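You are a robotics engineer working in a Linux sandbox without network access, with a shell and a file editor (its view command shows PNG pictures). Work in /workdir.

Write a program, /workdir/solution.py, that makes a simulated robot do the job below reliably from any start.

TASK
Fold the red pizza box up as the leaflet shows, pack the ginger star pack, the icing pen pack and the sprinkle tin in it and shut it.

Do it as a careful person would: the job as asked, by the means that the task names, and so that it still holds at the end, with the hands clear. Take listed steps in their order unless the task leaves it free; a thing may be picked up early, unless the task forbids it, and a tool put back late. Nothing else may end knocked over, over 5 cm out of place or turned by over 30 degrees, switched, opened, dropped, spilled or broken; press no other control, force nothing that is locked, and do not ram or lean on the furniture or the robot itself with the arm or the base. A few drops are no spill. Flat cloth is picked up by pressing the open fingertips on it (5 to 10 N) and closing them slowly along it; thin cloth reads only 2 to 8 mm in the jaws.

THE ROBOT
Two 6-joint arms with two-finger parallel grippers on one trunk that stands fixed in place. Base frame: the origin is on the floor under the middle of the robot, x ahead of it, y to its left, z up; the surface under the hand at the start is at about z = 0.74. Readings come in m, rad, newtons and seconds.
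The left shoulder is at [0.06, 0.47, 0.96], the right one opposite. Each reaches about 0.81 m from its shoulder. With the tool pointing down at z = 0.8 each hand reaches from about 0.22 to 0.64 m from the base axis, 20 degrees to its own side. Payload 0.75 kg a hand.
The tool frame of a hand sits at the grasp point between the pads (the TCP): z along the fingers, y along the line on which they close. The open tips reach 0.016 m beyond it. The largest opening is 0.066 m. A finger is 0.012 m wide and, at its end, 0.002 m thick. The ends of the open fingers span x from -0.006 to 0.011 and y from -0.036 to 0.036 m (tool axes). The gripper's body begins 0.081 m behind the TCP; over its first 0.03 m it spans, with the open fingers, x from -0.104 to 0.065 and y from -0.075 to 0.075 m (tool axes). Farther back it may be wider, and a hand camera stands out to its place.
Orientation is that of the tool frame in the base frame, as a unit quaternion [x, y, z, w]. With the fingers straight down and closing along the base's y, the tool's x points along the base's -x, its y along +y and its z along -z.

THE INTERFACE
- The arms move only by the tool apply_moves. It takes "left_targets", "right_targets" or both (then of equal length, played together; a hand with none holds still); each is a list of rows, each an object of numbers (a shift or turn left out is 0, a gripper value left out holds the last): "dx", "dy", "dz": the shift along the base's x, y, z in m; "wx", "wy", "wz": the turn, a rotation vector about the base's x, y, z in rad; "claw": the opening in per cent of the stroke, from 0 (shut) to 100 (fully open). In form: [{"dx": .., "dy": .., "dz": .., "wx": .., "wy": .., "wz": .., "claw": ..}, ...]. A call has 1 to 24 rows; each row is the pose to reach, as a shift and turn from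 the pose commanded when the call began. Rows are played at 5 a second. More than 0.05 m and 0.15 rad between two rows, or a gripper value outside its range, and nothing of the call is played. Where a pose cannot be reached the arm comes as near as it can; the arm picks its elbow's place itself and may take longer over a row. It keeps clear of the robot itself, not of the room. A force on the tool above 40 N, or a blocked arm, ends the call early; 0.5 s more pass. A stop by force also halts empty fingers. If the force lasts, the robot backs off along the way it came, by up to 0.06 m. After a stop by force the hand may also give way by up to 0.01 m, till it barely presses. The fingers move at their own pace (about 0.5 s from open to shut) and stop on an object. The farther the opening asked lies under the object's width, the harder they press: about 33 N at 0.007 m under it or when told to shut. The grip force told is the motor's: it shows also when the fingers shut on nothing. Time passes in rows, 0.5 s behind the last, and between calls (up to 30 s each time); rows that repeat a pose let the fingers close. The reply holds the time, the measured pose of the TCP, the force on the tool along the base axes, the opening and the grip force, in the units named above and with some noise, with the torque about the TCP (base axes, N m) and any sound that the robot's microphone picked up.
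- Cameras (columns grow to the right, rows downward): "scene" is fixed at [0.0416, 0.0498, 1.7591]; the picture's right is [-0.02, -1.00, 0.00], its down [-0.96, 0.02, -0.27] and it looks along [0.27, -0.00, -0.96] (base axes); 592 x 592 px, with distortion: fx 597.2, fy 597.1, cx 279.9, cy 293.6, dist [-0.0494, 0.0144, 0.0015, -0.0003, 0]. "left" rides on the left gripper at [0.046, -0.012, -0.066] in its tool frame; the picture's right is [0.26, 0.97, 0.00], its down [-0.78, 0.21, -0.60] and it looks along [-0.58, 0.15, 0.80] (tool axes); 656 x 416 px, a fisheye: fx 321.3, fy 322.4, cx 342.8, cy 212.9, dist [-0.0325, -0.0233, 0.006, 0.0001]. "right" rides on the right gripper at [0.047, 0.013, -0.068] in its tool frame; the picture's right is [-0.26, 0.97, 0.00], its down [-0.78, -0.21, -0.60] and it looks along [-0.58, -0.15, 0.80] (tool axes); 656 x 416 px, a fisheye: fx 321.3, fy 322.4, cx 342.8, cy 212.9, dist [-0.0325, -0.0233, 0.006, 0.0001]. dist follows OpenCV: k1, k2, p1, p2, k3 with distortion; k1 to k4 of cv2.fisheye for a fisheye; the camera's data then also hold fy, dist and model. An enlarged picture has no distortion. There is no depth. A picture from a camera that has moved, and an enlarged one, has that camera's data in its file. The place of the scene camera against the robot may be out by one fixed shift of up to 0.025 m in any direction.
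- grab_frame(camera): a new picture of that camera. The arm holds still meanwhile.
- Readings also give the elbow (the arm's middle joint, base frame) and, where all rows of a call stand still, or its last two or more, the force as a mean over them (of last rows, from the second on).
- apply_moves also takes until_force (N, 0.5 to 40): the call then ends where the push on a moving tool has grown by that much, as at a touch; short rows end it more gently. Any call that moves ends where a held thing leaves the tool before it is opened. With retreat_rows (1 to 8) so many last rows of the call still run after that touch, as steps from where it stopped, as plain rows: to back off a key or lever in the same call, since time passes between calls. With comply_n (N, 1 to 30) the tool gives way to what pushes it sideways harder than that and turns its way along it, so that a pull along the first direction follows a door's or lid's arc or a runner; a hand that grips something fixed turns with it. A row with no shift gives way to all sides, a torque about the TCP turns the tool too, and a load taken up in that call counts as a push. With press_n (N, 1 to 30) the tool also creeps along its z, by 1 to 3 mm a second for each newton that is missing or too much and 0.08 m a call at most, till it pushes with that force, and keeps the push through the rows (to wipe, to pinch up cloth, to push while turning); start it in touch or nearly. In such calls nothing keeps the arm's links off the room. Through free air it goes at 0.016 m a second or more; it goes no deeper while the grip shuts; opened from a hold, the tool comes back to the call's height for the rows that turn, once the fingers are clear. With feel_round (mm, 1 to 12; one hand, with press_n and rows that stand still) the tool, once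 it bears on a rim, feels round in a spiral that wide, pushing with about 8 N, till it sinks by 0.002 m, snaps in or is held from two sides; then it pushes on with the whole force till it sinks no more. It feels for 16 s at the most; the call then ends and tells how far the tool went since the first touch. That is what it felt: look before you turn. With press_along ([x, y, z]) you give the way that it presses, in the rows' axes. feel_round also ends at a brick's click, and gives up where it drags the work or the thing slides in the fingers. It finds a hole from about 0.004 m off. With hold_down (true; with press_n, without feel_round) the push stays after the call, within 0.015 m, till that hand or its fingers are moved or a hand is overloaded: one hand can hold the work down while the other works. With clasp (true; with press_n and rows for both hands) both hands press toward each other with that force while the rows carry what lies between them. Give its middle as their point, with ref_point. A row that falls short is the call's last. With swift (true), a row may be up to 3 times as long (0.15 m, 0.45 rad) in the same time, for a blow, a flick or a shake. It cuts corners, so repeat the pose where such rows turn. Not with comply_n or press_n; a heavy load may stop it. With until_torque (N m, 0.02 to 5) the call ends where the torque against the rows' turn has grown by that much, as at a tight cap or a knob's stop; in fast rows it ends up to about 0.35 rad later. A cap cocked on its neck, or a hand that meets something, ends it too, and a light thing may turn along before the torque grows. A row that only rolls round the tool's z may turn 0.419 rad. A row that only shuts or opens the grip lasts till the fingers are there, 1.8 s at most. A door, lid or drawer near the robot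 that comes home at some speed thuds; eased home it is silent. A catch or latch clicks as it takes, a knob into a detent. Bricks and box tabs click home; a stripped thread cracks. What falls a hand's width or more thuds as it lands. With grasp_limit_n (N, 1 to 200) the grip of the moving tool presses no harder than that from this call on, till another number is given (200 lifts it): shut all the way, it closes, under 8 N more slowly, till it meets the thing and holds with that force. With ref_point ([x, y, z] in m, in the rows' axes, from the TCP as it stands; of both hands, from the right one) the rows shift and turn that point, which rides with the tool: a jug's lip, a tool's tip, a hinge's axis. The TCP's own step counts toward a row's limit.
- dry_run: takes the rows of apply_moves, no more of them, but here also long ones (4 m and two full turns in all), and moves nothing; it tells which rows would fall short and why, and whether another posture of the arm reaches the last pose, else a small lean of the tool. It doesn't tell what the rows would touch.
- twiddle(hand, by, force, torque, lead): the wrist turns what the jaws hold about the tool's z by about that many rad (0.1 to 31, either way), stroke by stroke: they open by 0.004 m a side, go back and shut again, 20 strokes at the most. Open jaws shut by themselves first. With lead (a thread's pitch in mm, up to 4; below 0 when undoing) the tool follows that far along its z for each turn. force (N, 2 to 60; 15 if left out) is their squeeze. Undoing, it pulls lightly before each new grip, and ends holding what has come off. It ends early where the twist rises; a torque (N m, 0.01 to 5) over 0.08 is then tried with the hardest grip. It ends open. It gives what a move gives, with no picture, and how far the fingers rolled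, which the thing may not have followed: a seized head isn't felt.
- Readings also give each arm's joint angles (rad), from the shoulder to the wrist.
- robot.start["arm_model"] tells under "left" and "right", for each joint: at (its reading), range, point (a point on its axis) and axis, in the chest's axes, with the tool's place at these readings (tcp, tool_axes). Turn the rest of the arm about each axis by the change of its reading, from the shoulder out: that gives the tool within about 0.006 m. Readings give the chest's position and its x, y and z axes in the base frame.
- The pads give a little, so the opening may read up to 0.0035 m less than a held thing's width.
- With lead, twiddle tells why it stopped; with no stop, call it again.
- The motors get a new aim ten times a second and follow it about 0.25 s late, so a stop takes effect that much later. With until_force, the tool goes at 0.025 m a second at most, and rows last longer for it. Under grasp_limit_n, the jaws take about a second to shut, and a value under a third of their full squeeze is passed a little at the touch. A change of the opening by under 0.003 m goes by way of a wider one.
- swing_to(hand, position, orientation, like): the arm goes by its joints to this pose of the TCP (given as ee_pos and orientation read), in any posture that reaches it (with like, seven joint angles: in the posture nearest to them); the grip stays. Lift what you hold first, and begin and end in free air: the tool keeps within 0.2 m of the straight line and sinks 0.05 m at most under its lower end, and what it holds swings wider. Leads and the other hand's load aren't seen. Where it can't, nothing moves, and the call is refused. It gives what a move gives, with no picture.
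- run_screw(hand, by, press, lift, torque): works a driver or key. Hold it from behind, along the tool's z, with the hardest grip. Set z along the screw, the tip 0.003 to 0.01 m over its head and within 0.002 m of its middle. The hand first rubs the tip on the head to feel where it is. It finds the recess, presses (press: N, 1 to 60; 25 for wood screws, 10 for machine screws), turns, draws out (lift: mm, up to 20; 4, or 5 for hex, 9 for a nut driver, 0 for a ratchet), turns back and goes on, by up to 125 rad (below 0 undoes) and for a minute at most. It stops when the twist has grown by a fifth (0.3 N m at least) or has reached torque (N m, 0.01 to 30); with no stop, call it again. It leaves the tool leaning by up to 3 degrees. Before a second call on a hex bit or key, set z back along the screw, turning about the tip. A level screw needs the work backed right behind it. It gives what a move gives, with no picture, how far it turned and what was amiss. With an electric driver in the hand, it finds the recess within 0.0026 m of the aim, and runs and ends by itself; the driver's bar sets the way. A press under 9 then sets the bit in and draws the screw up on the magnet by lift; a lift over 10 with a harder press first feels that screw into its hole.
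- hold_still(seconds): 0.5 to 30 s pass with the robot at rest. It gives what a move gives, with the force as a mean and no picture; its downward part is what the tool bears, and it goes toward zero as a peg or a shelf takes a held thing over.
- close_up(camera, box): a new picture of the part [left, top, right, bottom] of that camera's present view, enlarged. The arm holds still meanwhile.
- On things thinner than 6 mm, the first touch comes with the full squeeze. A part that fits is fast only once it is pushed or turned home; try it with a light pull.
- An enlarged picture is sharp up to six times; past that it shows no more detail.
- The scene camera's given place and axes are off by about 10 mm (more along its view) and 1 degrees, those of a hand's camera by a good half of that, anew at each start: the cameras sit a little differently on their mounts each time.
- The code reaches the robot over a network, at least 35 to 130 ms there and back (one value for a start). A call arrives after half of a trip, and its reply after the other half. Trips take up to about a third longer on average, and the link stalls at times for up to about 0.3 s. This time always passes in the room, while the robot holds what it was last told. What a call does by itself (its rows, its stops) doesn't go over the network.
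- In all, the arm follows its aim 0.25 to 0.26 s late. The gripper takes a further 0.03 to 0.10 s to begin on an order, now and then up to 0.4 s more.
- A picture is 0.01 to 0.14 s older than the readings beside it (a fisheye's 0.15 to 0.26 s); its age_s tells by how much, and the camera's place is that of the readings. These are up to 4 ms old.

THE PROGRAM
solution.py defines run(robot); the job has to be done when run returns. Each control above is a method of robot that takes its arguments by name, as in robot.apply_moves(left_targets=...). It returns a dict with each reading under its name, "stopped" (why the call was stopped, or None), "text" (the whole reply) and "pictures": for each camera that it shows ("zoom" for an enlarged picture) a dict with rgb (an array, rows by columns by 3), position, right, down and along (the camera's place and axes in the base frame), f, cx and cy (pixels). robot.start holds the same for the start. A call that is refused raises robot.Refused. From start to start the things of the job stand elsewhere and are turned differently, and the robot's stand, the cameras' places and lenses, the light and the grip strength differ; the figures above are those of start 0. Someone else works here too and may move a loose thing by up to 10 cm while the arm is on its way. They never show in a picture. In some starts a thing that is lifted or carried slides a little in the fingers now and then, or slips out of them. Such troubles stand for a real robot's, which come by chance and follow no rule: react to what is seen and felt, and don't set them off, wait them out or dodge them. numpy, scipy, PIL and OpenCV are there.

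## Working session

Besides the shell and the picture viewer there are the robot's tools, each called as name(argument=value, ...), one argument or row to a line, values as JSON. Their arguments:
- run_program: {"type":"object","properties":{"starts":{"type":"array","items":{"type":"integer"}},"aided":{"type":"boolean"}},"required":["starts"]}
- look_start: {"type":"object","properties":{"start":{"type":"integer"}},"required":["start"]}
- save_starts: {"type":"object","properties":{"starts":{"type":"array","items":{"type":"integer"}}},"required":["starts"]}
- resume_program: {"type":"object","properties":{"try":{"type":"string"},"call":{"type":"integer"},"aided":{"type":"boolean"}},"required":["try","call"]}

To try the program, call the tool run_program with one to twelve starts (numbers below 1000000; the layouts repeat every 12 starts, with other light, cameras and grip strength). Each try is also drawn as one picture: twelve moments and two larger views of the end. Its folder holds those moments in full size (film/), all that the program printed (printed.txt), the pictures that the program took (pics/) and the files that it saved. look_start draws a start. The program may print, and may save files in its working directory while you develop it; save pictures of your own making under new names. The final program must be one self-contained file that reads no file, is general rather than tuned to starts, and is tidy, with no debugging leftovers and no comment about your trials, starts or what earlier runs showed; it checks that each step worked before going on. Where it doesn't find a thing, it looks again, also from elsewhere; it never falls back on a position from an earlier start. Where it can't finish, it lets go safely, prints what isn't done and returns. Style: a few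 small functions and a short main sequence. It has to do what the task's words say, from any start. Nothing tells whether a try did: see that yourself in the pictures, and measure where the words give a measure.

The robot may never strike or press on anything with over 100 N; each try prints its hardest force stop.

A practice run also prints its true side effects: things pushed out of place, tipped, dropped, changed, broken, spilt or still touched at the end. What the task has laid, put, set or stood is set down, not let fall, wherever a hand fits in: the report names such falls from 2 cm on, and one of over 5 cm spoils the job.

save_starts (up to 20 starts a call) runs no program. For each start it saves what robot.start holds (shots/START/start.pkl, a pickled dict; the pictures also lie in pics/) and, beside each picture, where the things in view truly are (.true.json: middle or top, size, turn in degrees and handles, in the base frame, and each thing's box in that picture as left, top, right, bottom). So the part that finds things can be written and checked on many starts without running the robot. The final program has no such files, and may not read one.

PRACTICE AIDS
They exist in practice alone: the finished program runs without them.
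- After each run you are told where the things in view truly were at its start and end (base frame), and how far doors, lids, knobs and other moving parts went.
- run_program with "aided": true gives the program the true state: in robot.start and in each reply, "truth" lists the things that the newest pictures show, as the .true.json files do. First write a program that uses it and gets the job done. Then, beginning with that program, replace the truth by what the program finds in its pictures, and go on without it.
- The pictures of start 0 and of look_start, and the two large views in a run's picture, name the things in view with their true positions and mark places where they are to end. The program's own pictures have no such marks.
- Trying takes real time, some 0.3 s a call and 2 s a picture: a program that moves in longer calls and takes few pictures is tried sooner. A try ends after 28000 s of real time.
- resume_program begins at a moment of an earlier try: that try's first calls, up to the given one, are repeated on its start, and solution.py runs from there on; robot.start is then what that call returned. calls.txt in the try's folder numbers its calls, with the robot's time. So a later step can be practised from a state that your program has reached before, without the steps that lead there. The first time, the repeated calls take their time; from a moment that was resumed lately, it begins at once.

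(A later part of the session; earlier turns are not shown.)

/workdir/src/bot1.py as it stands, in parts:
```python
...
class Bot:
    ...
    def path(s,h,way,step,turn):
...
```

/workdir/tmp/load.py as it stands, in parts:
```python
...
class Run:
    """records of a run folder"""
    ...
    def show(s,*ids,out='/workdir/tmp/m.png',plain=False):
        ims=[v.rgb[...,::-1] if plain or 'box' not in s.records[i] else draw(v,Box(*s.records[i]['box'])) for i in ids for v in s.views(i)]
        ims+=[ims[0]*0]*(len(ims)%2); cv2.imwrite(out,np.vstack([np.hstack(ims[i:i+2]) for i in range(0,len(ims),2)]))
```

```bash
cd /workdir; for s in 48 34; do echo == $s; sed -n '/^press_side/,$p' runs/050_start$s/log.txt | cut -c1-200; done
```

```text
== 48
press_side side-
     insist 9 side-=148 ear-+=-25 ear--=-25 | r [-43  22  29] e[ 2 -3  2] w0 G23 F[-10  -8  15]
     swept side-=153 ear-+=-46 ear--=-47 | r [-42  21  25] e[ 4 -3 -2] w0 G23 F[-7 -3  7] => #13 t661 q0.87 402 -118 0 side-=92 | T side-=91 ear-+=-23 ear--=-23 | err  ear-+=27 ear--=24
press_side side+
     insist 9 ear++=-18 side+=145 ear+-=-18 | r [46 25 31] e[ 1 -1  4] w0 G25 F[7 3 7]
     insist 14 ear++=-22 ear+-=-22 | r [45 24 30] e[ 0 -2  3] w0 G25 F[12  5 10]
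     insist 17 ear++=-27 side+=148 ear+-=-27 | r [44 23 29] e[-2 -2  1] w0 G25 F[ 8  1 10]
     swept ear++=-60 side+=157 ear+-=-60 | r [39 24 22] e[-8 -3 -5] w0 G25 F[8 2 7] => #14 t721 q0.72 400 -119 -1 side+=93 | T ear++=-30 side+=93 ear+-=-30 | err  ear-+=32 ear++=24 ear--=24 ear+-=21
carry_box => #15 t759 q0.74 396 -41 -1  | T  | err  ear-+=35 ear++=23 ear--=24 ear+-=20
turn_ear ear+-
     swept side+=88 ear+-=163 | r [ 76 -47  22] e[ 1 -2  1] w16 G0 F[-6 -6  0] => #16 t821 q0.81 394 -39 -0 ear+-=90 | T ear+-=89 | err  ear-+=38 ear++=23 ear--=24
turn_ear ear--
     swept side-=75 ear-+=-17 ear--=-17 | r [-68 -45  21] e[0 4 0] w15 G0 F[-2 -5  1] => #17 t882 q0.67 386 -35 -4 ear--=2 | T ear--=-17 | err  side-=21 ear-+=31 ear++=23 ear--=19
carry_box => #18 t920 q0.80 393 -38 -1  | T side-=90 | err  ear-+=34 ear++=23 ear--=19
turn_ear ear-- <STOP row 3 (right hand): the force on the tool passed its limit at 46> => #19 t960 q0.81 393 -38 -1 ear--=5 | T side-=82 ear--=-18 | err  ear-+=35 ear++=22 ear--=23
turn_ear ear--
     swept side-=76 | r [-67 -47  23] e[-4  5  0] w13 G0 F[-2 -4  1] => #20 t1021 q0.81 384 -37 -7 ear--=15 | T ear--=-18 | err  ear-+=38 ear++=22 ear--=32
carry_box => #21 t1066 q0.70 394 -39 -0  | T side-=90 | err  side-=-11 ear-+=40 ear++=22 ear--=32
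turn_ear ear--
     swept side-=79 | r [-65 -51  24] e[2 1 2] w13 G0 F[-2 -3  2] => #22 t1124 q0.81 387 -34 -5 ear--=20 | T side-=76 ear--=-18 | err  ear-+=40 ear++=21 ear--=38

END t1143 real1348 side-=76 ear-+=-18 ear++=-29 side+=90 ear--=-18 ear+-=88 true [137. 324.] z13 yaw-6 tilt0 true [-94. 304.] z10 yaw87 tilt0 true [-174.  248.] z13 yaw-34 tilt0
== 34
press_side side-
     insist 9 side-=148 ear-+=-25 ear--=-25 | r [-43  21  29] e[ 3 -2  2] w0 G26 F[-10  -7  14]
     swept side-=153 ear-+=-45 ear--=-46 | r [-41  21  26] e[ 6 -2 -1] w0 G26 F[-5 -3  8] => #15 t670 q0.85 400 -129 -1 side-=91 | T side-=91 ear-+=-23 ear--=-23 | err  ear-+=25 ear--=24
press_side side+
     insist 9 ear++=-22 side+=146 ear+-=-22 | r [48 23 29] e[ 3 -2  2] w0 G25 F[7 3 7]
     insist 13 ear++=-26 ear+-=-26 | r [47 23 28] e[ 2 -2  0] w0 G26 F[ 6 -2 11]
     swept ear++=-50 side+=154 ear+-=-51 | r [43 24 23] e[-1 -3 -4] w0 G25 F[6 1 6] => #16 t724 q0.81 399 -128 -1 side+=92 | T ear++=-25 side+=92 ear+-=-25 | err  ear-+=29 ear--=24 ear++=6 ear+-=14
carry_box => #17 t762 q0.79 396 -42 -1  | T  | err  ear-+=32 ear--=25 ear++=9 ear+-=12
turn_ear ear+-
     swept side+=86 ear+-=165 | r [ 78 -42  27] e[3 2 6] w16 G1 F[-6 -6  2] => #18 t826 q0.81 396 -41 -1 ear+-=90 | T ear+-=90 | err  ear-+=35 ear--=25
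turn_ear ear--
     swept side-=74 ear-+=-16 ear--=-16 | r [-69 -47  22] e[-2  2  1] w16 G0 F[-2 -4  1] => #19 t889 q0.73 388 -41 -5 ear--=5 | T ear--=-17 | err  side-=24 ear-+=29 ear--=22
turn_ear ear-- [c 0.7]
     swept  | r [-66 -49  19] e[-1  0  1] w21 G0 F[-2 -5  2] => #20 t945 q0.76 378 -39 -8 ear--=5 | T ear--=-17 | err  side-=25 ear-+=29 ear--=23
carry_box => #21 t990 q0.85 394 -41 -1  | T side-=90 | err  ear-+=34 ear--=22
turn_ear ear-- <STOP row 3 (right hand): the force on the tool passed its limit at 42> => #22 t1029 q0.86 393 -40 -1 ear--=8 | T side-=82 ear--=-23 | err  ear-+=36 ear--=32
turn_ear ear--
     swept side-=74 ear--=-16 | r [-70 -45  23] e[-1  2  1] w13 G0 F[-3 -4  2] => #23 t1090 q0.89 385 -42 -4 ear--=-18 | T ear--=-17 | err  ear-+=37

END t1109 real1351 side-=75 ear-+=-17 ear--=-17 ear++=-24 side+=87 ear+-=90 true [131. 298.] z13 yaw-1 tilt0 true [ -1. 307.] z10 yaw-87 tilt0 true [-86. 261.] z13 yaw19 tilt0
```

```bash
cd /workdir; for s in 54 55 33 26; do echo == $s; sed -n '/^turn_ear/,/^roll_front/p' runs/050_start$s/log.txt | cut -c1-200; done
```

```text
== 54
turn_ear ear+-
     swept ear+-=163 side+=88 | r [ 76 -47  22] e[ 1 -2  1] w16 G0 F[-7 -6  2] => #17 t924 q0.81 392 -38 -0 ear+-=90 | T ear+-=89 | err  ear--=28 ear-+=37
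turn_ear ear--
     swept ear--=-20 side-=78 ear-+=-20 | r [-65 -50  20] e[ 1  2 -1] w16 G0 F[-2 -4  2] => #18 t989 q0.80 387 -37 -5 ear--=13 | T ear--=-26 | err  ear--=40 ear-+=34
turn_ear ear--
     swept ear--=-76 side-=107 | r [-46 -88  19] e[ 4 -9 -4] w14 G2 F[ -8 -16   6] => #19 t1051 q0.86 382 -20 -22 ear--=1 | T ear--=-45 side-=91 | err  ear--=46 ear-+=21
carry_box => #20 t1097 q0.81 394 -40 -1  | T  | err  ear--=48 ear-+=23
turn_ear ear--
     swept ear--=-42 side-=86 | r [-59 -57  21] e[2 3 1] w16 G0 F[ 0 -2  2] => #21 t1161 q0.83 387 -32 -8 ear--=20 | T ear--=-42 side-=77 | err  ear--=62 ear-+=25
carry_box => #22 t1206 q0.72 395 -41 -1  | T side-=90 | err  ear--=61 side-=-14 ear-+=25
turn_ear ear--
     swept side-=86 | r [-61 -63  23] e[ 0 -1  1] w13 G0 F[-3 -5  2] => #23 t1264 q0.88 390 -34 -10 ear--=-39 | T ear--=-40 side-=78 | err  ear-+=26

END t1284 real1512 ear--=-40 side-=78 ear-+=-22 ear+-=88 side+=89 ear++=-22 true [151. 390.] z13 yaw67 tilt0 true [ 15. 341.] z10 yaw-21 tilt0 true [-101.  298.] z13 yaw36 tilt0
== 55
turn_ear ear+-
     swept side+=83 | r [ 55 -56  21] e[1 1 2] w18 G0 F[-7 -5  2] => #23 t1134 q0.75 405 -35 8 ear+-=-17 | T ear+-=-38 | err  ear--=28 ear-+=37 ear+-=20 ear++=44
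carry_box => #24 t1157 q0.80 398 -40 1  | T  | err  ear--=28 ear-+=40 ear+-=21 ear++=44
turn_ear ear+-
     swept side+=90 ear+-=168 | r [ 78 -44  24] e[1 0 2] w13 G0 F[-5 -4  1] => #25 t1220 q0.83 396 -38 1 ear+-=92 | T ear+-=92 | err  ear--=28 ear-+=41 ear++=43
turn_ear ear--
     swept side-=77 ear--=-20 ear-+=-20 | r [-66 -49  21] e[-1  2  0] w16 G0 F[-3 -4  2] => #26 t1279 q0.78 387 -34 -3 ear--=12 | T ear--=-20 | err  ear--=32 ear-+=39 ear++=45
turn_ear ear--
     swept  | r [-68 -49  23] e[0 2 0] w14 G0 F[-3 -5  1] => #27 t1342 q0.81 380 -32 -7 ear--=11 | T ear--=-26 | err  ear--=37 ear-+=40 ear++=45
carry_box => #28 t1386 q0.68 391 -38 -0  | T side-=91 | err  side-=-9 ear--=35 ear-+=43 ear++=45
turn_ear ear--
     swept side-=81 ear--=-20 | r [-65 -53  22] e[1 1 0] w14 G0 F[-2 -4  1] => #29 t1443 q0.80 384 -34 -5 ear--=6 | T side-=77 ear--=-26 | err  ear--=31 ear-+=43 ear++=43
carry_box => #30 t1487 q0.80 393 -39 -1  | T side-=90 | err  ear--=27 ear-+=42 ear++=42
turn_ear ear--
     swept side-=76 ear--=-18 | r [-67 -48  21] e[0 1 0] w16 G0 F[-2 -5  2] => #31 t1542 q0.68 386 -37 -5 ear--=4 | T ear--=-20 | err  side-=17 ear--=24 ear-+=41 ear++=42

END t1562 real1813 side-=76 ear--=-20 ear-+=-19 side+=90 ear+-=92 ear++=-40 true [274. 317.] z13 yaw81 tilt0 true [120. 325.] z10 yaw-47 tilt0 true [-40. 306.] z13 yaw-11 tilt0
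== 33
turn_ear ear+- <STOP row 2 (right hand): the force on the tool passed its limit at 48> => #23 t1000 q0.75 398 -39 0 ear+-=29 | T side+=82 ear+-=-35 | err  ear--=24 ear-+=38 ear+-=64 ear++=46
turn_ear ear+-
     swept ear+-=-40 | r [ 61 -50  23] e[1 1 1] w13 G0 F[-7 -5  2] => #24 t1064 q0.78 409 -38 7 ear+-=-36 | T ear+-=-38 | err  ear--=26 ear-+=37 ear++=45
carry_box => #25 t1089 q0.77 395 -40 0  | T  | err  ear--=26 ear-+=38 ear++=44
turn_ear ear+- <STOP row 4 (right hand): the force on the tool passed its limit at 40> => #26 t1137 q0.78 397 -39 3 ear+-=-38 | T ear+-=-40 | err  ear--=25 ear-+=38 ear++=45
turn_ear ear+- <STOP row 2 (right hand): the force on the tool passed its limit at 42> => #27 t1186 q0.82 398 -39 5 ear+-=-34 | T side+=85 ear+-=-35 | err  ear--=24 ear-+=38 ear++=48

END t1206 real1425 side-=90 ear--=-24 ear-+=-23 side+=85 ear+-=-35 ear++=-40 true [228. 323.] z13 yaw-13 tilt0 true [ 73. 330.] z10 yaw-69 tilt0 true [-34. 304.] z13 yaw68 tilt0
== 26
turn_ear ear+-
     swept side+=88 ear+-=162 | r [ 76 -45  19] e[ 1 -1  0] w18 G0 F[-6 -6  2] => #20 t883 q0.79 393 -38 -0 ear+-=89 | T ear+-=88 | err  ear-+=31 ear--=29 ear++=39
turn_ear ear--
     swept side-=88 ear-+=-21 ear--=-22 | r [-58 -54  22] e[2 2 1] w16 G0 F[-2 -4  2] => #21 t948 q0.76 384 -34 -8 ear--=3 | T side-=78 ear--=-21 | err  ear-+=26 ear--=24 ear++=40
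carry_box => #22 t994 q0.67 394 -40 -1  | T side-=90 | err  side-=-11 ear-+=27 ear--=24 ear++=39
turn_ear ear--
     swept ear--=168 | r [-75 -43  22] e[2 1 0] w13 G1 F[-3 -4  1] => #23 t1052 q0.83 394 -36 -0 ear--=93 | T side-=88 ear--=93 | err  ear-+=26 ear++=39
turn_ear ear++
     swept side+=79 ear++=-24 | l [63 52 24] e[ 1 -1  3] w16 G0 F[-6  7  2] => #24 t1114 q0.84 404 -40 -5 ear++=75 | T ear++=-24 | err  ear-+=27 ear++=99
turn_ear ear++ [c 0.6]
     swept ear++=-21 | l [67 52 25] e[0 0 2] w13 G0 F[-9  7  3] => #25 t1178 q0.85 409 -45 -9 ear++=85 | T ear++=-23 | err  ear-+=28 ear++=108
turn_ear ear-+
     swept side-=76 | l [-68  46  23] e[4 0 1] w14 G0 F[-2  5  2] => #26 t1230 q0.88 405 -44 -7 ear-+=-24 | T ear-+=-21 | err  ear++=109
carry_box => #27 t1269 q0.86 396 -39 -1  | T side-=90 | err  ear++=108
turn_ear ear-+
     swept ear-+=164 | l [-76  43  21] e[ 2 -1  0] w16 G1 F[-2  5  2] => #28 t1318 q0.87 398 -40 -2 ear-+=94 | T ear-+=91 | err  ear++=107
roll_frontcarry_box [c 0.5]
```

```bash
cd /workdir; cat tmp/load.py; python3 - <<'E'
import sys; sys.path.insert(0,'tmp')
from load import *
r=Run('050_start26'); r.show(25)
E
ls tmp/*.png | tail -5
```

```text
import pickle,glob,sys
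exec(''.join(open(f).read() for f in sorted(glob.glob('/workdir/parts/[a-z]_*.py')))+open('/workdir/src/dbg.py').read().replace("open('log.txt','w')","sys.stdout").split('_look=Arm.look')[0])
def NOTE(*a): pass
def SEEN(*a): pass
class Mock:
    def __init__(s,n=10): s.start=pickle.load(open(f'/workdir/shots/{n}/start.pkl','rb')) if not isinstance(n,dict) else n
def restore(path,n=10,name='right'):
    d=pickle.load(open(path,'rb')); m=Mock(n); arm=Arm(m,name); arm.error=d['error']; arm.mask=d['mask']
    return arm,[View(dict(m.start['pictures'][name],rgb=v['rgb']),arm,v['q']) for v in d['views']],d
class Run:
    """records of a run folder"""
    def __init__(s,folder):
        s.folder=glob.glob(f'/workdir/runs/{folder}')[0]; s.d=d=pickle.load(open(s.folder+'/records.pkl','rb')); s.records=d['records']; m=Mock(d['start']); s.arms={n:Arm(m,n) for n in('right','left')}
        for n,a in s.arms.items(): a.error,a.mask=d['arms'][n][0],d['arms'][n][1].astype(np.float32)
        s.files=sorted((f for f in glob.glob(s.folder+'/pics/*.png') if '/000_' not in f),key=lambda f:int(os.path.basename(f).split('_')[0]))
    def views(s,i): return [View(dict(s.d['start']['pictures'][n],rgb=cv2.imread(s.files[k-1])[...,::-1].copy()),s.arms[n],q) for n,q,k in s.records[i]['views']]
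    def show(s,*ids,out='/workdir/tmp/m.png',plain=False):
        ims=[v.rgb[...,::-1] if plain or 'box' not in s.records[i] else draw(v,Box(*s.records[i]['box'])) for i in ids for v in s.views(i)]
        ims+=[ims[0]*0]*(len(ims)%2); cv2.imwrite(out,np.vstack([np.hstack(ims[i:i+2]) for i in range(0,len(ims),2)]))
tmp/leaf.png
tmp/m.png
tmp/rect.png
tmp/starts.png
tmp/z.png
```

View /workdir/tmp/m.png

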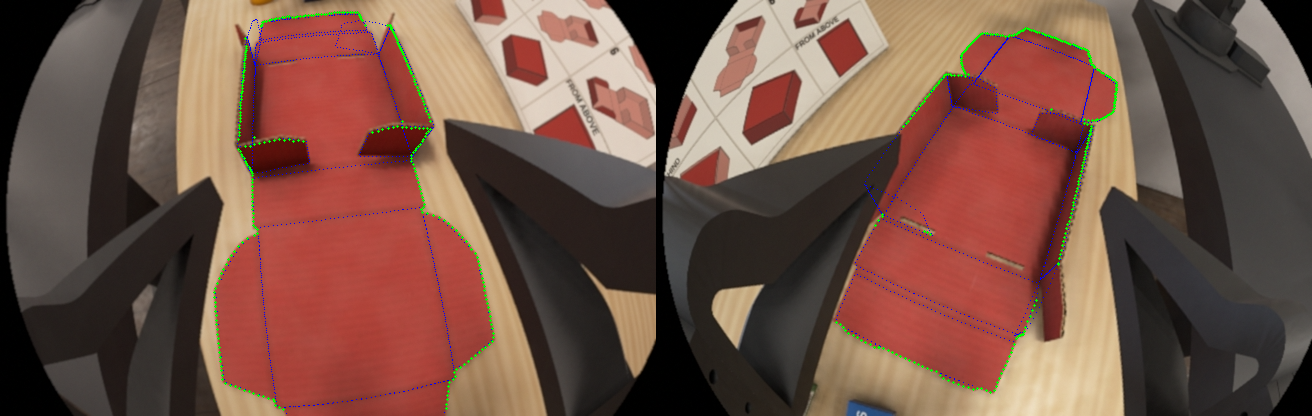

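```bash
cd /workdir; for s in 52 29 23 27 26; do echo == $s; sed -n '/lift_lid/,$p' runs/050_start$s/log.txt | sed 's/.*lift_lid/lift_lid/' | cut -c1-220; done
```

```text
== 52
lift_lid [c 0.3]
     lifted lid=12 flap=62 | r [   0 -195  203] e[1 2 2] w2 G31 F[ -7 -10  -2] => #59 t2234 q0.89 402 68 0 back=15 lid=0 | T back=16 lid=-1 flap=76 | err [ 1 -2  0] top=-6 ear++=5
close_lid
     ajar back=85 wing-=78 lid=44 wing+=76 | r [  0 -82  69] e[ 6 -1  6] w51 G0 F[ 3 -2  4]
     tucked back=89 wing-=76 lid=40 | l [-3 54 66] e[-1  0 -1] w26 G0 F[ 1 -1  2]
     shut lid=28 | l [-8 64 57] e[ 5 10  1] w27 G1 F[-1  4 14] => #60 t2328 q0.28 415 84 0 back=31 lid=39 | T back=44 lid=21 flap=85 | err [ 3 -1  3] top=-6 front=-5 ear++=5 back=-13 wing-=9 lid=18 flap=-8 wing+=10 side+
 => #61 t2335 q0.39 408 35 -4 back=69 lid=0 | T back=44 lid=21 | err [ -4 -50  -2] top=-6 front=10 ear++=5 back=26 wing-=4 lid=-21 flap=-7 wing+=9
 => #62 t2355 q0.39 408 35 -4 back=69 lid=0 | T back=44 lid=21 | err [ -4 -50  -2] top=-6 front=10 ear++=5 back=26 wing-=4 lid=-21 flap=-7 wing+=9

END t2388 real2826 inner=89 ear-+=90 top=90 front=90 side-=89 ear--=90 ear++=90 back=44 wing-=75 lid=21 flap=85 wing+=76 ear+-=90 side+=89 true [-1. 40.] z16 yaw-1 tilt0 true [ 2. -7.] z13 yaw-1 tilt0 true [ -2. -59.] z1
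== 29
lift_lid [c 0.5]
     lifted lid=13 flap=57 | r [   3 -198  203] e[5 1 1] w2 G28 F[ -9 -10  -4] => #71 t2769 q0.85 402 65 1 back=12 lid=5 | T back=16 lid=-1 flap=71 | err [ 1 -3  0] ear--=5 back=-4 top=-9 inner=5 lid=6 ear+-=4
close_lid
     ajar back=91 wing-=76 lid=40 | r [  1 -78  67] e[5 0 4] w52 G1 F[-2 -7  5]
     tucked  | l [-1 58 66] e[ 0  2 -1] w26 G0 F[0 0 3]
     shut lid=28 | l [-7 68 57] e[ 4 12  1] w27 G1 F[-2  4 18] => #72 t2876 q0.10 418 72 6 back=17 lid=64 | T back=45 lid=20 flap=83 | err [ 7 -8  8] ear--=4 back=-27 top=-8 inner=4 wing-=8 lid=44 flap=-10
 => #73 t2883 q0.19 402 21 -8 back=74 lid=-2 | T back=45 lid=20 | err [ -9 -59  -6] side-=5 ear--=4 back=29 top=-8 inner=4 wing-=8 lid=-22 ear++=4 flap=-5
 => #74 t2906 q0.19 402 21 -8 back=74 lid=-2 | T back=45 lid=20 | err [ -9 -59  -6] side-=5 ear--=4 back=29 top=-8 inner=4 wing-=8 lid=-22 ear++=4 flap=-5

END t2938 real3194 side-=89 ear-+=90 ear--=92 front=90 back=45 top=90 inner=89 wing-=75 side+=90 lid=20 ear++=90 ear+-=92 wing+=88 flap=83 true [ 2. 39.] z16 yaw-0 tilt0 true [-2. -6.] z13 yaw-0 tilt0 true [ -2. -53.] z1
== 23
lift_lid [c 0.7]
     lifted lid=13 flap=69 | r [  -1 -193  204] e[0 1 4] w2 G27 F[-5 -9 -2] => #63 t2378 q0.86 398 63 1 back=11 lid=5 | T back=16 lid=-1 flap=79 | err [ 2 -2  0] top=-4 inner=4 ear++=4 back=-5 lid=6
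close_lid <STOP row 2 (right hand): the force on the tool passed its limit at 43>
     ajar lid=45 wing+=80 | r [  4 -19 164] e[0 0 0] w61 G0 F[-2 -4  1] => #64 t2447 q0.79 402 66 2 back=44 lid=12 | T back=37 lid=21 | err [ 4 -2  0] ear-+=-4 top=-4 inner=4 ear++=4 back=8 lid=-9 wing+=4
close_lid <STOP row 3 (right hand): the force on the tool passed its limit at 40>
     ajar lid=50 | r [  5 -20 163] e[0 0 0] w58 G0 F[-2 -3  0] => #65 t2504 q0.36 409 66 6 back=16 lid=53 | T back=38 lid=23 | err [ 9 -5  2] ear-+=-4 side-=-5 top=-6 inner=6 ear++=4 side+=7 back=-22 lid=30 flap=-8 wing+
 => #66 t2512 q0.37 410 25 7 back=28 lid=51 | T back=38 lid=23 | err [ 10 -46   2] front=8 side-=-4 top=-6 inner=5 ear++=4 side+=5 back=-10 lid=27 flap=-5
 => #67 t2533 q0.86 404 69 4 back=35 lid=28 | T back=38 lid=23 | err [ 4 -2  0] ear-+=-4 top=-5 inner=6 ear++=4 side+=4 lid=4 flap=5
close_lid
     ajar back=83 lid=46 wing+=76 | r [  3 -82  73] e[ 8 -2 10] w52 G2 F[ 0 -4  4]
     tucked back=86 flap=84 | l [ 4 55 67] e[1 0 0] w26 G0 F[ 2 -1  2]
     shut back=74 lid=49 | l [-7 64 53] e[ 9 12 -3] w27 G1 F[ 3  4 13] => #68 t2656 q0.87 417 87 1 back=45 lid=23 | T back=50 lid=25 | err  top=-4 inner=6 ear++=4 back=-5 flap=6
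carry_box => #69 t2691 q0.80 402 63 1  | T back=41 | err [ 2 -3  0] ear-+=-4 top=-4 inner=5 ear++=4 ear--=4 flap=5
close_lid <STOP row 3 (right hand): the force on the tool passed its limit at 41>
     ajar lid=50 | r [  2 -21 164] e[0 0 0] w49 G1 F[-2 -4  0] [c 0.7] => #70 t2758 q0.79 407 67 3 back=38 lid=25 | T back=38 lid=24 | err  ear-+=-4 inner=5 ear++=4 ear--=4 flap=4
close_lid <STOP row 3 (right hand): the force on the tool passed its limit at 40>
     ajar lid=50 | r [  3 -20 164] e[0 0 0] w44 G0 F[-1 -1  1] => #71 t2828 q0.85 410 70 5 back=41 lid=21 | T back=38 lid=24 | err [ 2 -2  0] ear-+=-4 inner=5 ear++=4 flap=5
carry_box => #72 t2876 q0.79 403 62 1  | T  | err [ 2 -2  0] ear-+=-4 inner=5 ear++=4 ear--=4 back=4 ear+-=4 lid=-5 flap=6
close_lid <STOP row 3 (right hand): the force on the tool passed its limit at 41>
     ajar lid=50 wing+=79 | r [  1 -19 166] e[0 0 0] w42 G0 F[ 0 -1  0] [c 0.7] => #73 t2944 q0.76 406 66 4 back=36 lid=28 | T back=38 lid=24 | err [ 2 -3  0] ear-+=-4 inner=5 ear++=4 ear--=5 ear+-=4 lid=4

END t2965 real3247 ear-+=90 front=90 side-=90 top=90 inner=89 ear++=90 side+=89 ear--=89 back=38 ear+-=90 lid=24 wing-=91 flap=86 wing+=79 true [-1. 39.] z16 yaw0 tilt0 true [ 2. -6.] z13 yaw0 tilt0 true [ -1. -57.] z16 
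== 27
lift_lid [c 0.7]
     lifted lid=13 flap=66 | r [   1 -196  203] e[0 0 2] w2 G23 F[ -6 -10  -3] => #56 t2022 q0.89 400 72 0 back=15 lid=-1 | T back=15 lid=-1 flap=78 | err [ 0 -2  0] top=-6 ear--=4 ear++=5 ear+-=4 flap=4
close_lid <STOP row 4 (right hand): the force on the tool passed its limit at 41>
     ajar lid=50 wing+=80 | r [  2 -19 165] e[0 0 0] w50 G4 F[ 0 -1  4] [c 0.7] => #57 t2092 q0.79 402 74 1 back=53 lid=2 | T back=36 lid=23 | err [ 1 -3  0] top=-6 ear--=5 back=17 ear++=5 lid=-20
close_lid <STOP row 4 (right hand): the force on the tool passed its limit at 42>
     ajar top=94 inner=86 lid=46 | r [  4 -21 165] e[0 0 0] w60 G4 F[2 3 2] => #58 t2150 q0.81 405 77 3 back=39 lid=25 | T back=38 lid=24 | err [ 2 -3  0] top=-10 inner=5 ear--=4 ear++=5 flap=5
close_lid <STOP row 4 (right hand): the force on the tool passed its limit at 41>
     ajar lid=49 | r [  4 -18 165] e[0 0 0] w52 G1 F[3 4 2] [c 0.7] => #59 t2220 q0.81 408 78 4 back=38 lid=25 | T back=38 lid=24 | err [ 2 -3  0] top=-10 inner=5 ear--=5 ear++=5 flap=4
carry_box => #60 t2269 q0.87 401 62 1  | T  | err [ 1 -2  0] top=-10 inner=5 ear--=5 ear++=5 ear+-=4
close_lid <STOP row 3 (right hand): the force on the tool passed its limit at 42>
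     ajar lid=50 | r [ -1 -22 160] e[0 0 0] w62 G2 F[-1 -2  2] [c 0.7] => #61 t2323 q0.88 405 67 3 back=38 lid=26 | T back=38 lid=24 | err [ 2 -2  0] ear-+=-4 top=-10 inner=5 ear--=4 ear++=5 ear+-=4
close_lid <STOP row 3 (right hand): the force on the tool passed its limit at 40>
     ajar lid=50 | r [  0 -18 164] e[0 0 0] w49 G1 F[-3 -3  1] [c 0.6] => #62 t2394 q0.66 410 69 4 back=12 lid=61 | T back=38 lid=24 | err [ 4 -3  0] ear-+=-5 front=-5 top=-10 inner=4 ear--=5 back=-26 ear++=5 ear+-=4 lid
carry_box => #63 t2443 q0.74 405 62 1  | T  | err [ 2 -2  0] ear-+=-4 top=-10 inner=4 ear--=5 back=-21 ear++=5 ear+-=4 lid=30
close_lid <STOP row 3 (right hand): the force on the tool passed its limit at 42>
     ajar lid=50 | r [ -9 -20 160] e[0 0 0] w55 G0 F[ 0 -2  0] [c 0.5] => #64 t2496 q0.64 411 71 5 back=38 lid=32 | T back=43 lid=25 | err [ 1 -2  0] ear-+=-4 top=-10 inner=4 back=-4 ear++=5 ear+-=4 lid=7

END t2517 real2894 ear-+=90 side-=91 front=90 top=93 inner=86 ear--=91 back=43 ear++=90 side+=90 ear+-=90 wing-=88 lid=25 flap=78 wing+=80 true [-2. 40.] z16 yaw1 tilt0 true [-2. -5.] z13 yaw1 tilt0 true [ -2. -57.] z16 
== 26
lift_lid [c 0.7]
     lifted lid=13 flap=68 | r [  -2 -197  201] e[-1 -1  1] w2 G32 F[ -6 -10  -2] => #73 t2553 q0.84 399 68 1 back=11 lid=6 | T back=16 lid=-1 flap=80 | err [ 0 -2  0] top=-11 back=-5 ear--=5 ear++=146 ear+-=4 lid=7
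close_lid
     ajar back=91 ear--=95 ear+-=94 lid=52 | r [ -4 -73  60] e[-4  0 -3] w51 G1 F[-1 -2 -1]
     tucked back=88 ear--=92 lid=84 flap=105 | l [ 0 61 69] e[2 1 2] w26 G1 F[1 0 4]
     shut back=90 lid=90 flap=90 | l [-3 69 56] e[-2  2  0] w26 G0 F[-2  0 14] => #74 t2663 q0.77 401 70 1 back=91 lid=99 | T back=90 side+=89 ear++=-67 lid=90 | err [ 1 -2  0] ear-+=-4 top=-10 ear--=4 ear++=153 ear+-=-4

END t2684 real3031 side-=91 front=89 ear-+=90 top=90 back=90 ear--=92 side+=89 inner=89 ear++=-67 ear+-=95 lid=90 wing-=88 flap=90 wing+=88 true [-2. 38.] z16 yaw0 tilt0 true [ 1. -8.] z13 yaw0 tilt0 true [  1. -57.] z16
```

```bash
cd /workdir; for s in 52 29 23 27 26; do echo == $s; sed -n '/^seat_tabs/,/^pack/p' runs/050_start$s/log.txt | grep -v '^  ' | sed 's/| err.*//' | cut -c1-200; done
```

```text
== 52
seat_tabs
carry_box => #25 t1382 q0.85 401 61 0  | T  
raise_flap wing+ c0 w53 G6, c0 w51 G14, l3 w44 G0, => #26 t1428 q0.84 402 61 0 wing+=3 | T wing+=3 
raise_flap wing+ c3 w54 G7, c3 w52 G14, l52 w45 G7, => #27 t1474 q0.83 407 65 -2 wing+=21 | T wing+=22 
raise_flap wing+ c22 w48 G4, l78 w41 G0, => #28 t1512 q0.84 407 66 -4 wing+=35 | T wing+=37 
raise_flap wing+ o129 w16 G0, d132 w14 G0, => #29 t1559 q0.87 397 68 -5 wing+=72 | T wing+=73 
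raise_flap wing+ o148 w15 G0, d148 w15 G0, => #30 t1607 q0.90 392 68 -5 wing+=85 | T wing+=85 
raise_flap wing- [c 0.1] c0 w52 G8, l16 w46 G0, => #31 t1641 q0.91 399 64 -5 wing-=15 | T wing-=16 
raise_flap wing- [c 0.6] c16 w49 G6, l69 w43 G0, => #32 t1673 q0.89 409 63 -4 wing-=30 | T wing-=32 
raise_flap wing- o144 w12 G0, d143 w12 G1, => #33 t1714 q0.90 419 64 -3 wing-=84 | T wing-=83 
raise_flap flap c0 w52 G3, c0 w50 G7, c0 w48 G13, l49 w45 G8, => #34 t1755 q0.92 428 77 -5 flap=20 | T flap=21 
carry_box => #35 t1785 q0.91 400 59 -0  | T  
raise_flap flap c21 w49 G1, c21 w48 G8, l65 w39 G0, => #36 t1821 q0.89 406 84 -1 flap=35 | T flap=34 
raise_flap flap o146 w13 G0, => #37 t1853 q0.89 408 92 -1 flap=79 | T flap=76 

pack ginger star pack => #38 t1853 q0.89 408 92 -1  | T  
== 29
seat_tabs
carry_box => #34 t1782 q0.86 399 58 -1  | T  
raise_flap wing+ c0 w52 G3, c0 w51 G8, c1 w46 G4, l0 w41 G0, => #35 t1824 q0.85 397 60 -1 wing+=-0 | T wing+=0 
raise_flap wing+ c0 w52 G8, l2 w44 G0, => #36 t1864 q0.84 397 61 -2 wing+=1 | T wing+=2 
raise_flap wing+ c2 w53 G8, l14 w43 G0, => #37 t1904 q0.83 399 63 -2 wing+=13 | T wing+=14 
raise_flap wing+ c14 w50 G7, l68 w44 G0, => #38 t1942 q0.86 402 66 -5 wing+=31 | T wing+=32 
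raise_flap wing+ o140 w13 G0, d135 w13 G0, => #39 t1990 q0.86 395 68 -6 wing+=74 | T wing+=76 
raise_flap wing+ o153 w16 G0, d153 w16 G0, => #40 t2038 q0.89 392 68 -6 wing+=88 | T wing+=89 
carry_box => #41 t2069 q0.85 398 61 -0  | T  
raise_flap wing- c1 w50 G5, c1 w50 G13, l18 w39 G0, => #42 t2105 q0.87 408 61 1 wing-=16 | T wing-=18 
raise_flap wing- c18 w47 G0, c18 w47 G11, l68 w41 G4, => #43 t2137 q0.81 423 64 2 wing-=24 | T wing-=27 
carry_box => #44 t2166 q0.86 402 60 0  | T  
raise_flap wing- c27 w47 G3, c28 w46 G10, l87 w36 G0, => #45 t2199 q0.86 413 59 1 wing-=45 | T wing-=47 
raise_flap wing- o146 w16 G0, d145 w16 G0, => #46 t2238 q0.86 421 58 2 wing-=83 | T wing-=83 
raise_flap flap c1 w51 G5, c1 w50 G8, l18 w44 G0, => #47 t2274 q0.89 421 81 1 flap=18 | T flap=18 
carry_box => #48 t2303 q0.90 400 60 -0  | T  
raise_flap flap c18 w50 G3, c18 w49 G10, l30 w37 G0, => #49 t2335 q0.89 400 86 -0 flap=32 | T flap=30 
raise_flap flap o139 w13 G0, => #50 t2369 q0.89 401 98 -0 flap=74 | T flap=71 

pack ginger star pack => #51 t2372 q0.88 402 98 -1  | T  
== 23
seat_tabs
carry_box => #28 t1416 q0.84 400 60 -0  | T  
raise_flap wing+ c0 w51 G7, c0 w50 G13, l52 w46 G6, => #29 t1463 q0.85 403 62 -1 wing+=22 | T wing+=23 
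raise_flap wing+ c23 w48 G6, l80 w40 G0, => #30 t1504 q0.86 405 64 -2 wing+=35 | T wing+=39 
raise_flap wing+ o148 w13 G0, d148 w13 G0, => #31 t1553 q0.91 401 65 -3 wing+=86 | T wing+=86 
raise_flap wing- c0 w53 G8, l14 w43 G0, => #32 t1586 q0.87 407 67 -1 wing-=14 | T wing-=14 
raise_flap wing- c14 w50 G2, c14 w50 G11, l59 w41 G0, => #33 t1625 q0.88 423 70 1 wing-=27 | T wing-=29 
carry_box => #34 t1656 q0.88 402 61 0  | T  
raise_flap wing- c29 w46 G5, l80 w39 G6, => #35 t1689 q0.88 413 61 2 wing-=38 | T wing-=40 
raise_flap wing- o153 w14 G0, d154 w14 G0, => #36 t1730 q0.75 419 62 2 wing-=93 | T wing-=92 
raise_flap flap c0 w51 G5, c0 w49 G11, l50 w46 G4, => #37 t1785 q0.85 423 72 1 flap=22 | T flap=22 
carry_box => #38 t1814 q0.88 401 61 1  | T  
raise_flap flap c22 w49 G4, l28 w38 G0, => #39 t1866 q0.89 400 71 0 flap=25 | T flap=25 
raise_flap flap c25 w49 G6, l80 w40 G0, => #40 t1914 q0.86 402 79 0 flap=40 | T flap=39 
raise_flap flap o156 w13 G0, => #41 t1965 q0.87 403 84 0 flap=86 | T flap=83 

pack ginger star pack => #42 t1965 q0.87 403 84 0  | T  
== 27
seat_tabs
carry_box => #23 t1207 q0.89 400 58 -0  | T  
raise_flap wing+ c0 w53 G6, c0 w52 G13, l49 w45 G8, => #24 t1253 q0.79 404 61 -3 wing+=19 | T wing+=20 
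raise_flap wing+ c20 w50 G5, l76 w42 G0, => #25 t1291 q0.87 406 63 -3 wing+=33 | T wing+=37 
raise_flap wing+ o139 w14 G0, d146 w12 G0, => #26 t1337 q0.88 402 64 -4 wing+=86 | T wing+=86 
raise_flap wing- c1 w52 G4, c1 w51 G11, l51 w47 G6, => #27 t1374 q0.83 412 65 -2 wing-=22 | T wing-=23 
raise_flap wing- c23 w49 G2, c23 w49 G11, l77 w39 G7, => #28 t1414 q0.79 425 62 -1 wing-=28 | T wing-=29 
raise_flap wing- c29 w46 G5, l84 w38 G1, => #29 t1448 q0.80 437 65 1 wing-=38 | T wing-=40 
carry_box => #30 t1480 q0.88 402 60 0  | T  
raise_flap wing- o152 w13 G0, d151 w14 G0, => #31 t1521 q0.86 409 61 1 wing-=90 | T wing-=88 
raise_flap flap c1 w49 G1, c1 w50 G9, l48 w44 G8, => #32 t1554 q0.87 412 79 -0 flap=22 | T flap=21 
raise_flap flap c21 w49 G4, c21 w48 G8, l73 w39 G0, => #33 t1592 q0.88 412 93 -1 flap=39 | T flap=36 
carry_box => #34 t1625 q0.89 401 60 -0  | T  
raise_flap flap o148 w13 G0, => #35 t1659 q0.88 401 70 -0 flap=82 | T flap=78 

pack ginger star pack => #36 t1659 q0.87 401 70 -0  | T  
== 26
seat_tabs
carry_box => #31 t1486 q0.82 400 60 -0  | T  
raise_flap wing+ c0 w52 G6, c0 w50 G12, l3 w43 G0, => #32 t1531 q0.82 402 62 -1 wing+=4 | T wing+=3 
raise_flap wing+ c3 w52 G4, c2 w50 G10, l16 w40 G0, => #33 t1572 q0.81 405 66 -3 wing+=18 | T wing+=16 
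raise_flap wing+ c16 w49 G7, l69 w43 G0, => #34 t1612 q0.81 406 71 -4 wing+=30 | T wing+=33 
raise_flap wing+ c33 w47 G4, l91 w36 G0, => #35 t1652 q0.82 404 72 -5 wing+=41 | T wing+=44 
raise_flap wing+ o142 w17 G0, d147 w15 G0, => #36 t1699 q0.81 399 72 -5 wing+=85 | T wing+=86 
raise_flap wing- [c 0.4] c1 w51 G6, c1 w50 G16, l50 w46 G4, => #37 t1737 q0.82 409 72 -4 wing-=23 | T wing-=21 
raise_flap wing- c21 w49 G5, l69 w40 G0, => #38 t1771 q0.79 418 77 -2 wing-=28 | T wing-=29 
raise_flap wing- c32 w46 G2, c39 w42 G2, c42 w40 G3, l98 w30 G0, => #39 t1803 q0.80 431 77 -1 wing-=47 | T wing-=48 
carry_box => #40 t1833 q0.84 400 59 -0  | T  
raise_flap wing- o147 w16 G0, d148 w16 G0, => #41 t1873 q0.82 407 61 0 wing-=89 | T wing-=88 
raise_flap flap c0 w51 G4, c0 w50 G10, l16 w40 G0, => #42 t1904 q0.85 410 77 -0 flap=16 | T flap=16 
raise_flap flap c16 w49 G3, c16 w48 G10, l25 w39 G0, => #43 t1939 q0.90 414 90 -2 flap=26 | T flap=25 
carry_box => #44 t1970 q0.85 405 62 0  | T  
raise_flap flap => #45 t1992 q0.83 405 62 0 flap=24 | T flap=25 
raise_flap flap c25 w46 G2, c26 w45 G9, l58 w37 G6, => #46 t2027 q0.88 408 90 -1 flap=28 | T flap=26 
carry_box => #47 t2057 q0.87 400 58 0  | T  
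raise_flap flap c26 w47 G2, c34 w43 G3, c40 w40 G3, l95 w30 G0, => #48 t2093 q0.83 400 74 -0 flap=51 | T flap=48 
raise_flap flap o151 w15 G0, => #49 t2125 q0.83 401 82 -0 flap=84 | T flap=80 

pack ginger star pack => #50 t2125 q0.84 401 82 -0  | T  
```

```bash
cd /workdir; for s in 52 29 23 27 26; do echo == $s; sed -n '/^roll_front/,/^raise_flap/p' runs/050_start$s/log.txt | sed 's/| err.*//' | sed 's/ | l \[.*\] w/ w/' | cut -c1-130 | tr '\n' ';' | sed 's/  */ /g; s/ F\[[^]]*\]//g'; echo; done
```

```text
== 52
roll_front [c 0.7]carry_box [c 0.5]; front inner=9 top=53 front=90 side-=89 w46 G2; front top=75 front=88 w29 G4; front inner=26 top=92 side+=91 w26 G8; front inner=60 top=97 ear++=90 w23 G4; front inner=33 top=56 front=90 w44 G1; front inner=49 top=81 front=86 w39 G1; front inner=52 top=96 front=89 w28 G2; front inner=69 top=92 w18 G28; squeezed w18 G28; rocked inner=106 top=74 w8 G25 <HEARD click, click>; slid inner=99 top=81 w8 G17; opened w20 G0 => #23 t1315 q0.84 390 -45 -1 front=91 top=50 inner=89 | T inner=98 top=82 front=90 ;seat_tabs; pressed inner=90 top=90 w50 G0 => #24 t1352 q0.85 389 -44 -1 front=91 top=71 inner=72 | T inner=90 top=90 front=9;carry_box => #25 t1382 q0.85 401 61 0 | T ;raise_flap wing+ c0 w53 G6, c0 w51 G14, l3 w44 G0, => #26 t1428 q0.84 402 61 0 wing+=3 | T wing+=3 ;
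== 29
roll_frontcarry_box [c 0.6]; front front=91 top=55 inner=8 ear++=94 w46 G1; front front=84 top=92 side+=89 ear++=89 w29 G3; front side-=92 ear-+=100 front=89 w25 G2; front ear-+=91 top=98 inner=60 w23 G2; front top=56 inner=31 w44 G2; front top=85 inner=45 w35 G2; front top=91 inner=51 w33 G1; front inner=68 w18 G24; squeezed w18 G24; rocked top=69 inner=111 w8 G24 <HEARD click, click>; slid top=81 inner=100 w9 G17; opened w20 G0 => #32 t1719 q0.79 393 -34 2 front=90 top=72 inner=72 | T front=90 top=81 inner=98 ;seat_tabs; pressed top=91 inner=88 w50 G0 => #33 t1754 q0.81 393 -33 2 front=89 top=51 inner=89 | T front=90 top=91 inner=88;carry_box => #34 t1782 q0.86 399 58 -1 | T ;raise_flap wing+ c0 w52 G3, c0 w51 G8, c1 w46 G4, l0 w41 G0, => #35 t1824 q0.85 397 60 -1 wing+=-0 | T wing+=0 ;
== 23
roll_front [c 0.6]carry_box [c 0.5]; front front=90 top=50 inner=9 ear++=96 w46 G0; front front=86 top=72 ear++=93 side+=85 w29 G3; front ear-+=95 side-=91 top=94 inner=15 side+=91 w25 G3; front ear-+=90 front=89 top=97 inner=62 ear++=90 w24 G3; front top=56 inner=34 w44 G2; front front=86 top=81 inner=49 w39 G0; front front=90 top=95 w30 G1; front top=90 inner=72 w18 G21; squeezed w18 G20; rocked top=70 inner=111 w8 G27 <HEARD click, click>; slid top=81 inner=100 w8 G14; opened w20 G0 => #26 t1358 q0.86 397 -50 -4 front=94 top=71 inner=53 | T front=90 top=82 inner=97 ;seat_tabs; pressed top=90 inner=90 w50 G0 => #27 t1386 q0.86 396 -47 -3 front=91 top=89 inner=35 | T front=90 top=90 inner=8;carry_box => #28 t1416 q0.84 400 60 -0 | T ;raise_flap wing+ c0 w51 G7, c0 w50 G13, l52 w46 G6, => #29 t1463 q0.85 403 62 -1 wing+=22 | T wing+=23 ;
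== 27
roll_frontcarry_box [c 0.5]; front front=90 top=51 inner=9 ear++=95 w46 G0; front top=67 side+=84 w29 G4; front ear-+=96 side-=92 front=87 top=94 inner=15 side+=91 w26 G2; front ear-+=90 top=97 inner=53 ear++=90 w23 G2; front front=90 top=56 inner=28 w45 G3; front top=88 inner=39 w36 G1; front top=97 inner=47 w30 G2; front inner=64 w19 G19; squeezed w19 G19; rocked top=69 inner=111 w8 G23 <HEARD click, click>; slid top=82 inner=99 w8 G11; opened w20 G0 => #21 t1143 q0.83 386 -44 1 front=91 top=71 inner=53 | T front=90 top=82 inner=98 ;seat_tabs; pressed top=90 inner=89 w50 G0 => #22 t1178 q0.85 385 -42 1 front=91 top=71 inner=71 | T front=90 top=90 inner=89;carry_box => #23 t1207 q0.89 400 58 -0 | T ;raise_flap wing+ c0 w53 G6, c0 w52 G13, l49 w45 G8, => #24 t1253 q0.79 404 61 -3 wing+=19 | T wing+=20 ;
== 26
roll_frontcarry_box [c 0.5]; front front=83 top=69 side+=83 inner=6 ear++=-44 w46 G2; front top=94 w28 G2; front top=88 inner=24 w25 G4; front front=87 top=72 inner=80 ear++=-54 w23 G4; front front=83 top=49 inner=44 ear++=-44 w44 G2; front top=60 inner=73 w39 G2; front front=87 top=75 ear++=-53 w32 G1; front inner=94 ear++=-60 w14 G20; squeezed w14 G20 <HEARD click, click>; rocked front=90 top=80 inner=100 ear++=-67 w8 G26; opened w20 G0 => #29 t1421 q0.83 398 -42 -2 front=92 top=53 inner=71 | T front=90 top=80 inner=100 ear++=-62 ;seat_tabs; pressed top=91 inner=88 w49 G0 => #30 t1456 q0.84 397 -40 -2 front=89 top=51 inner=71 | T front=89 top=91 inner=8;carry_box => #31 t1486 q0.82 400 60 -0 | T ;raise_flap wing+ c0 w52 G6, c0 w50 G12, l3 w43 G0, => #32 t1531 q0.82 402 62 -1 wing+=4 | T wing+=3 ;
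```

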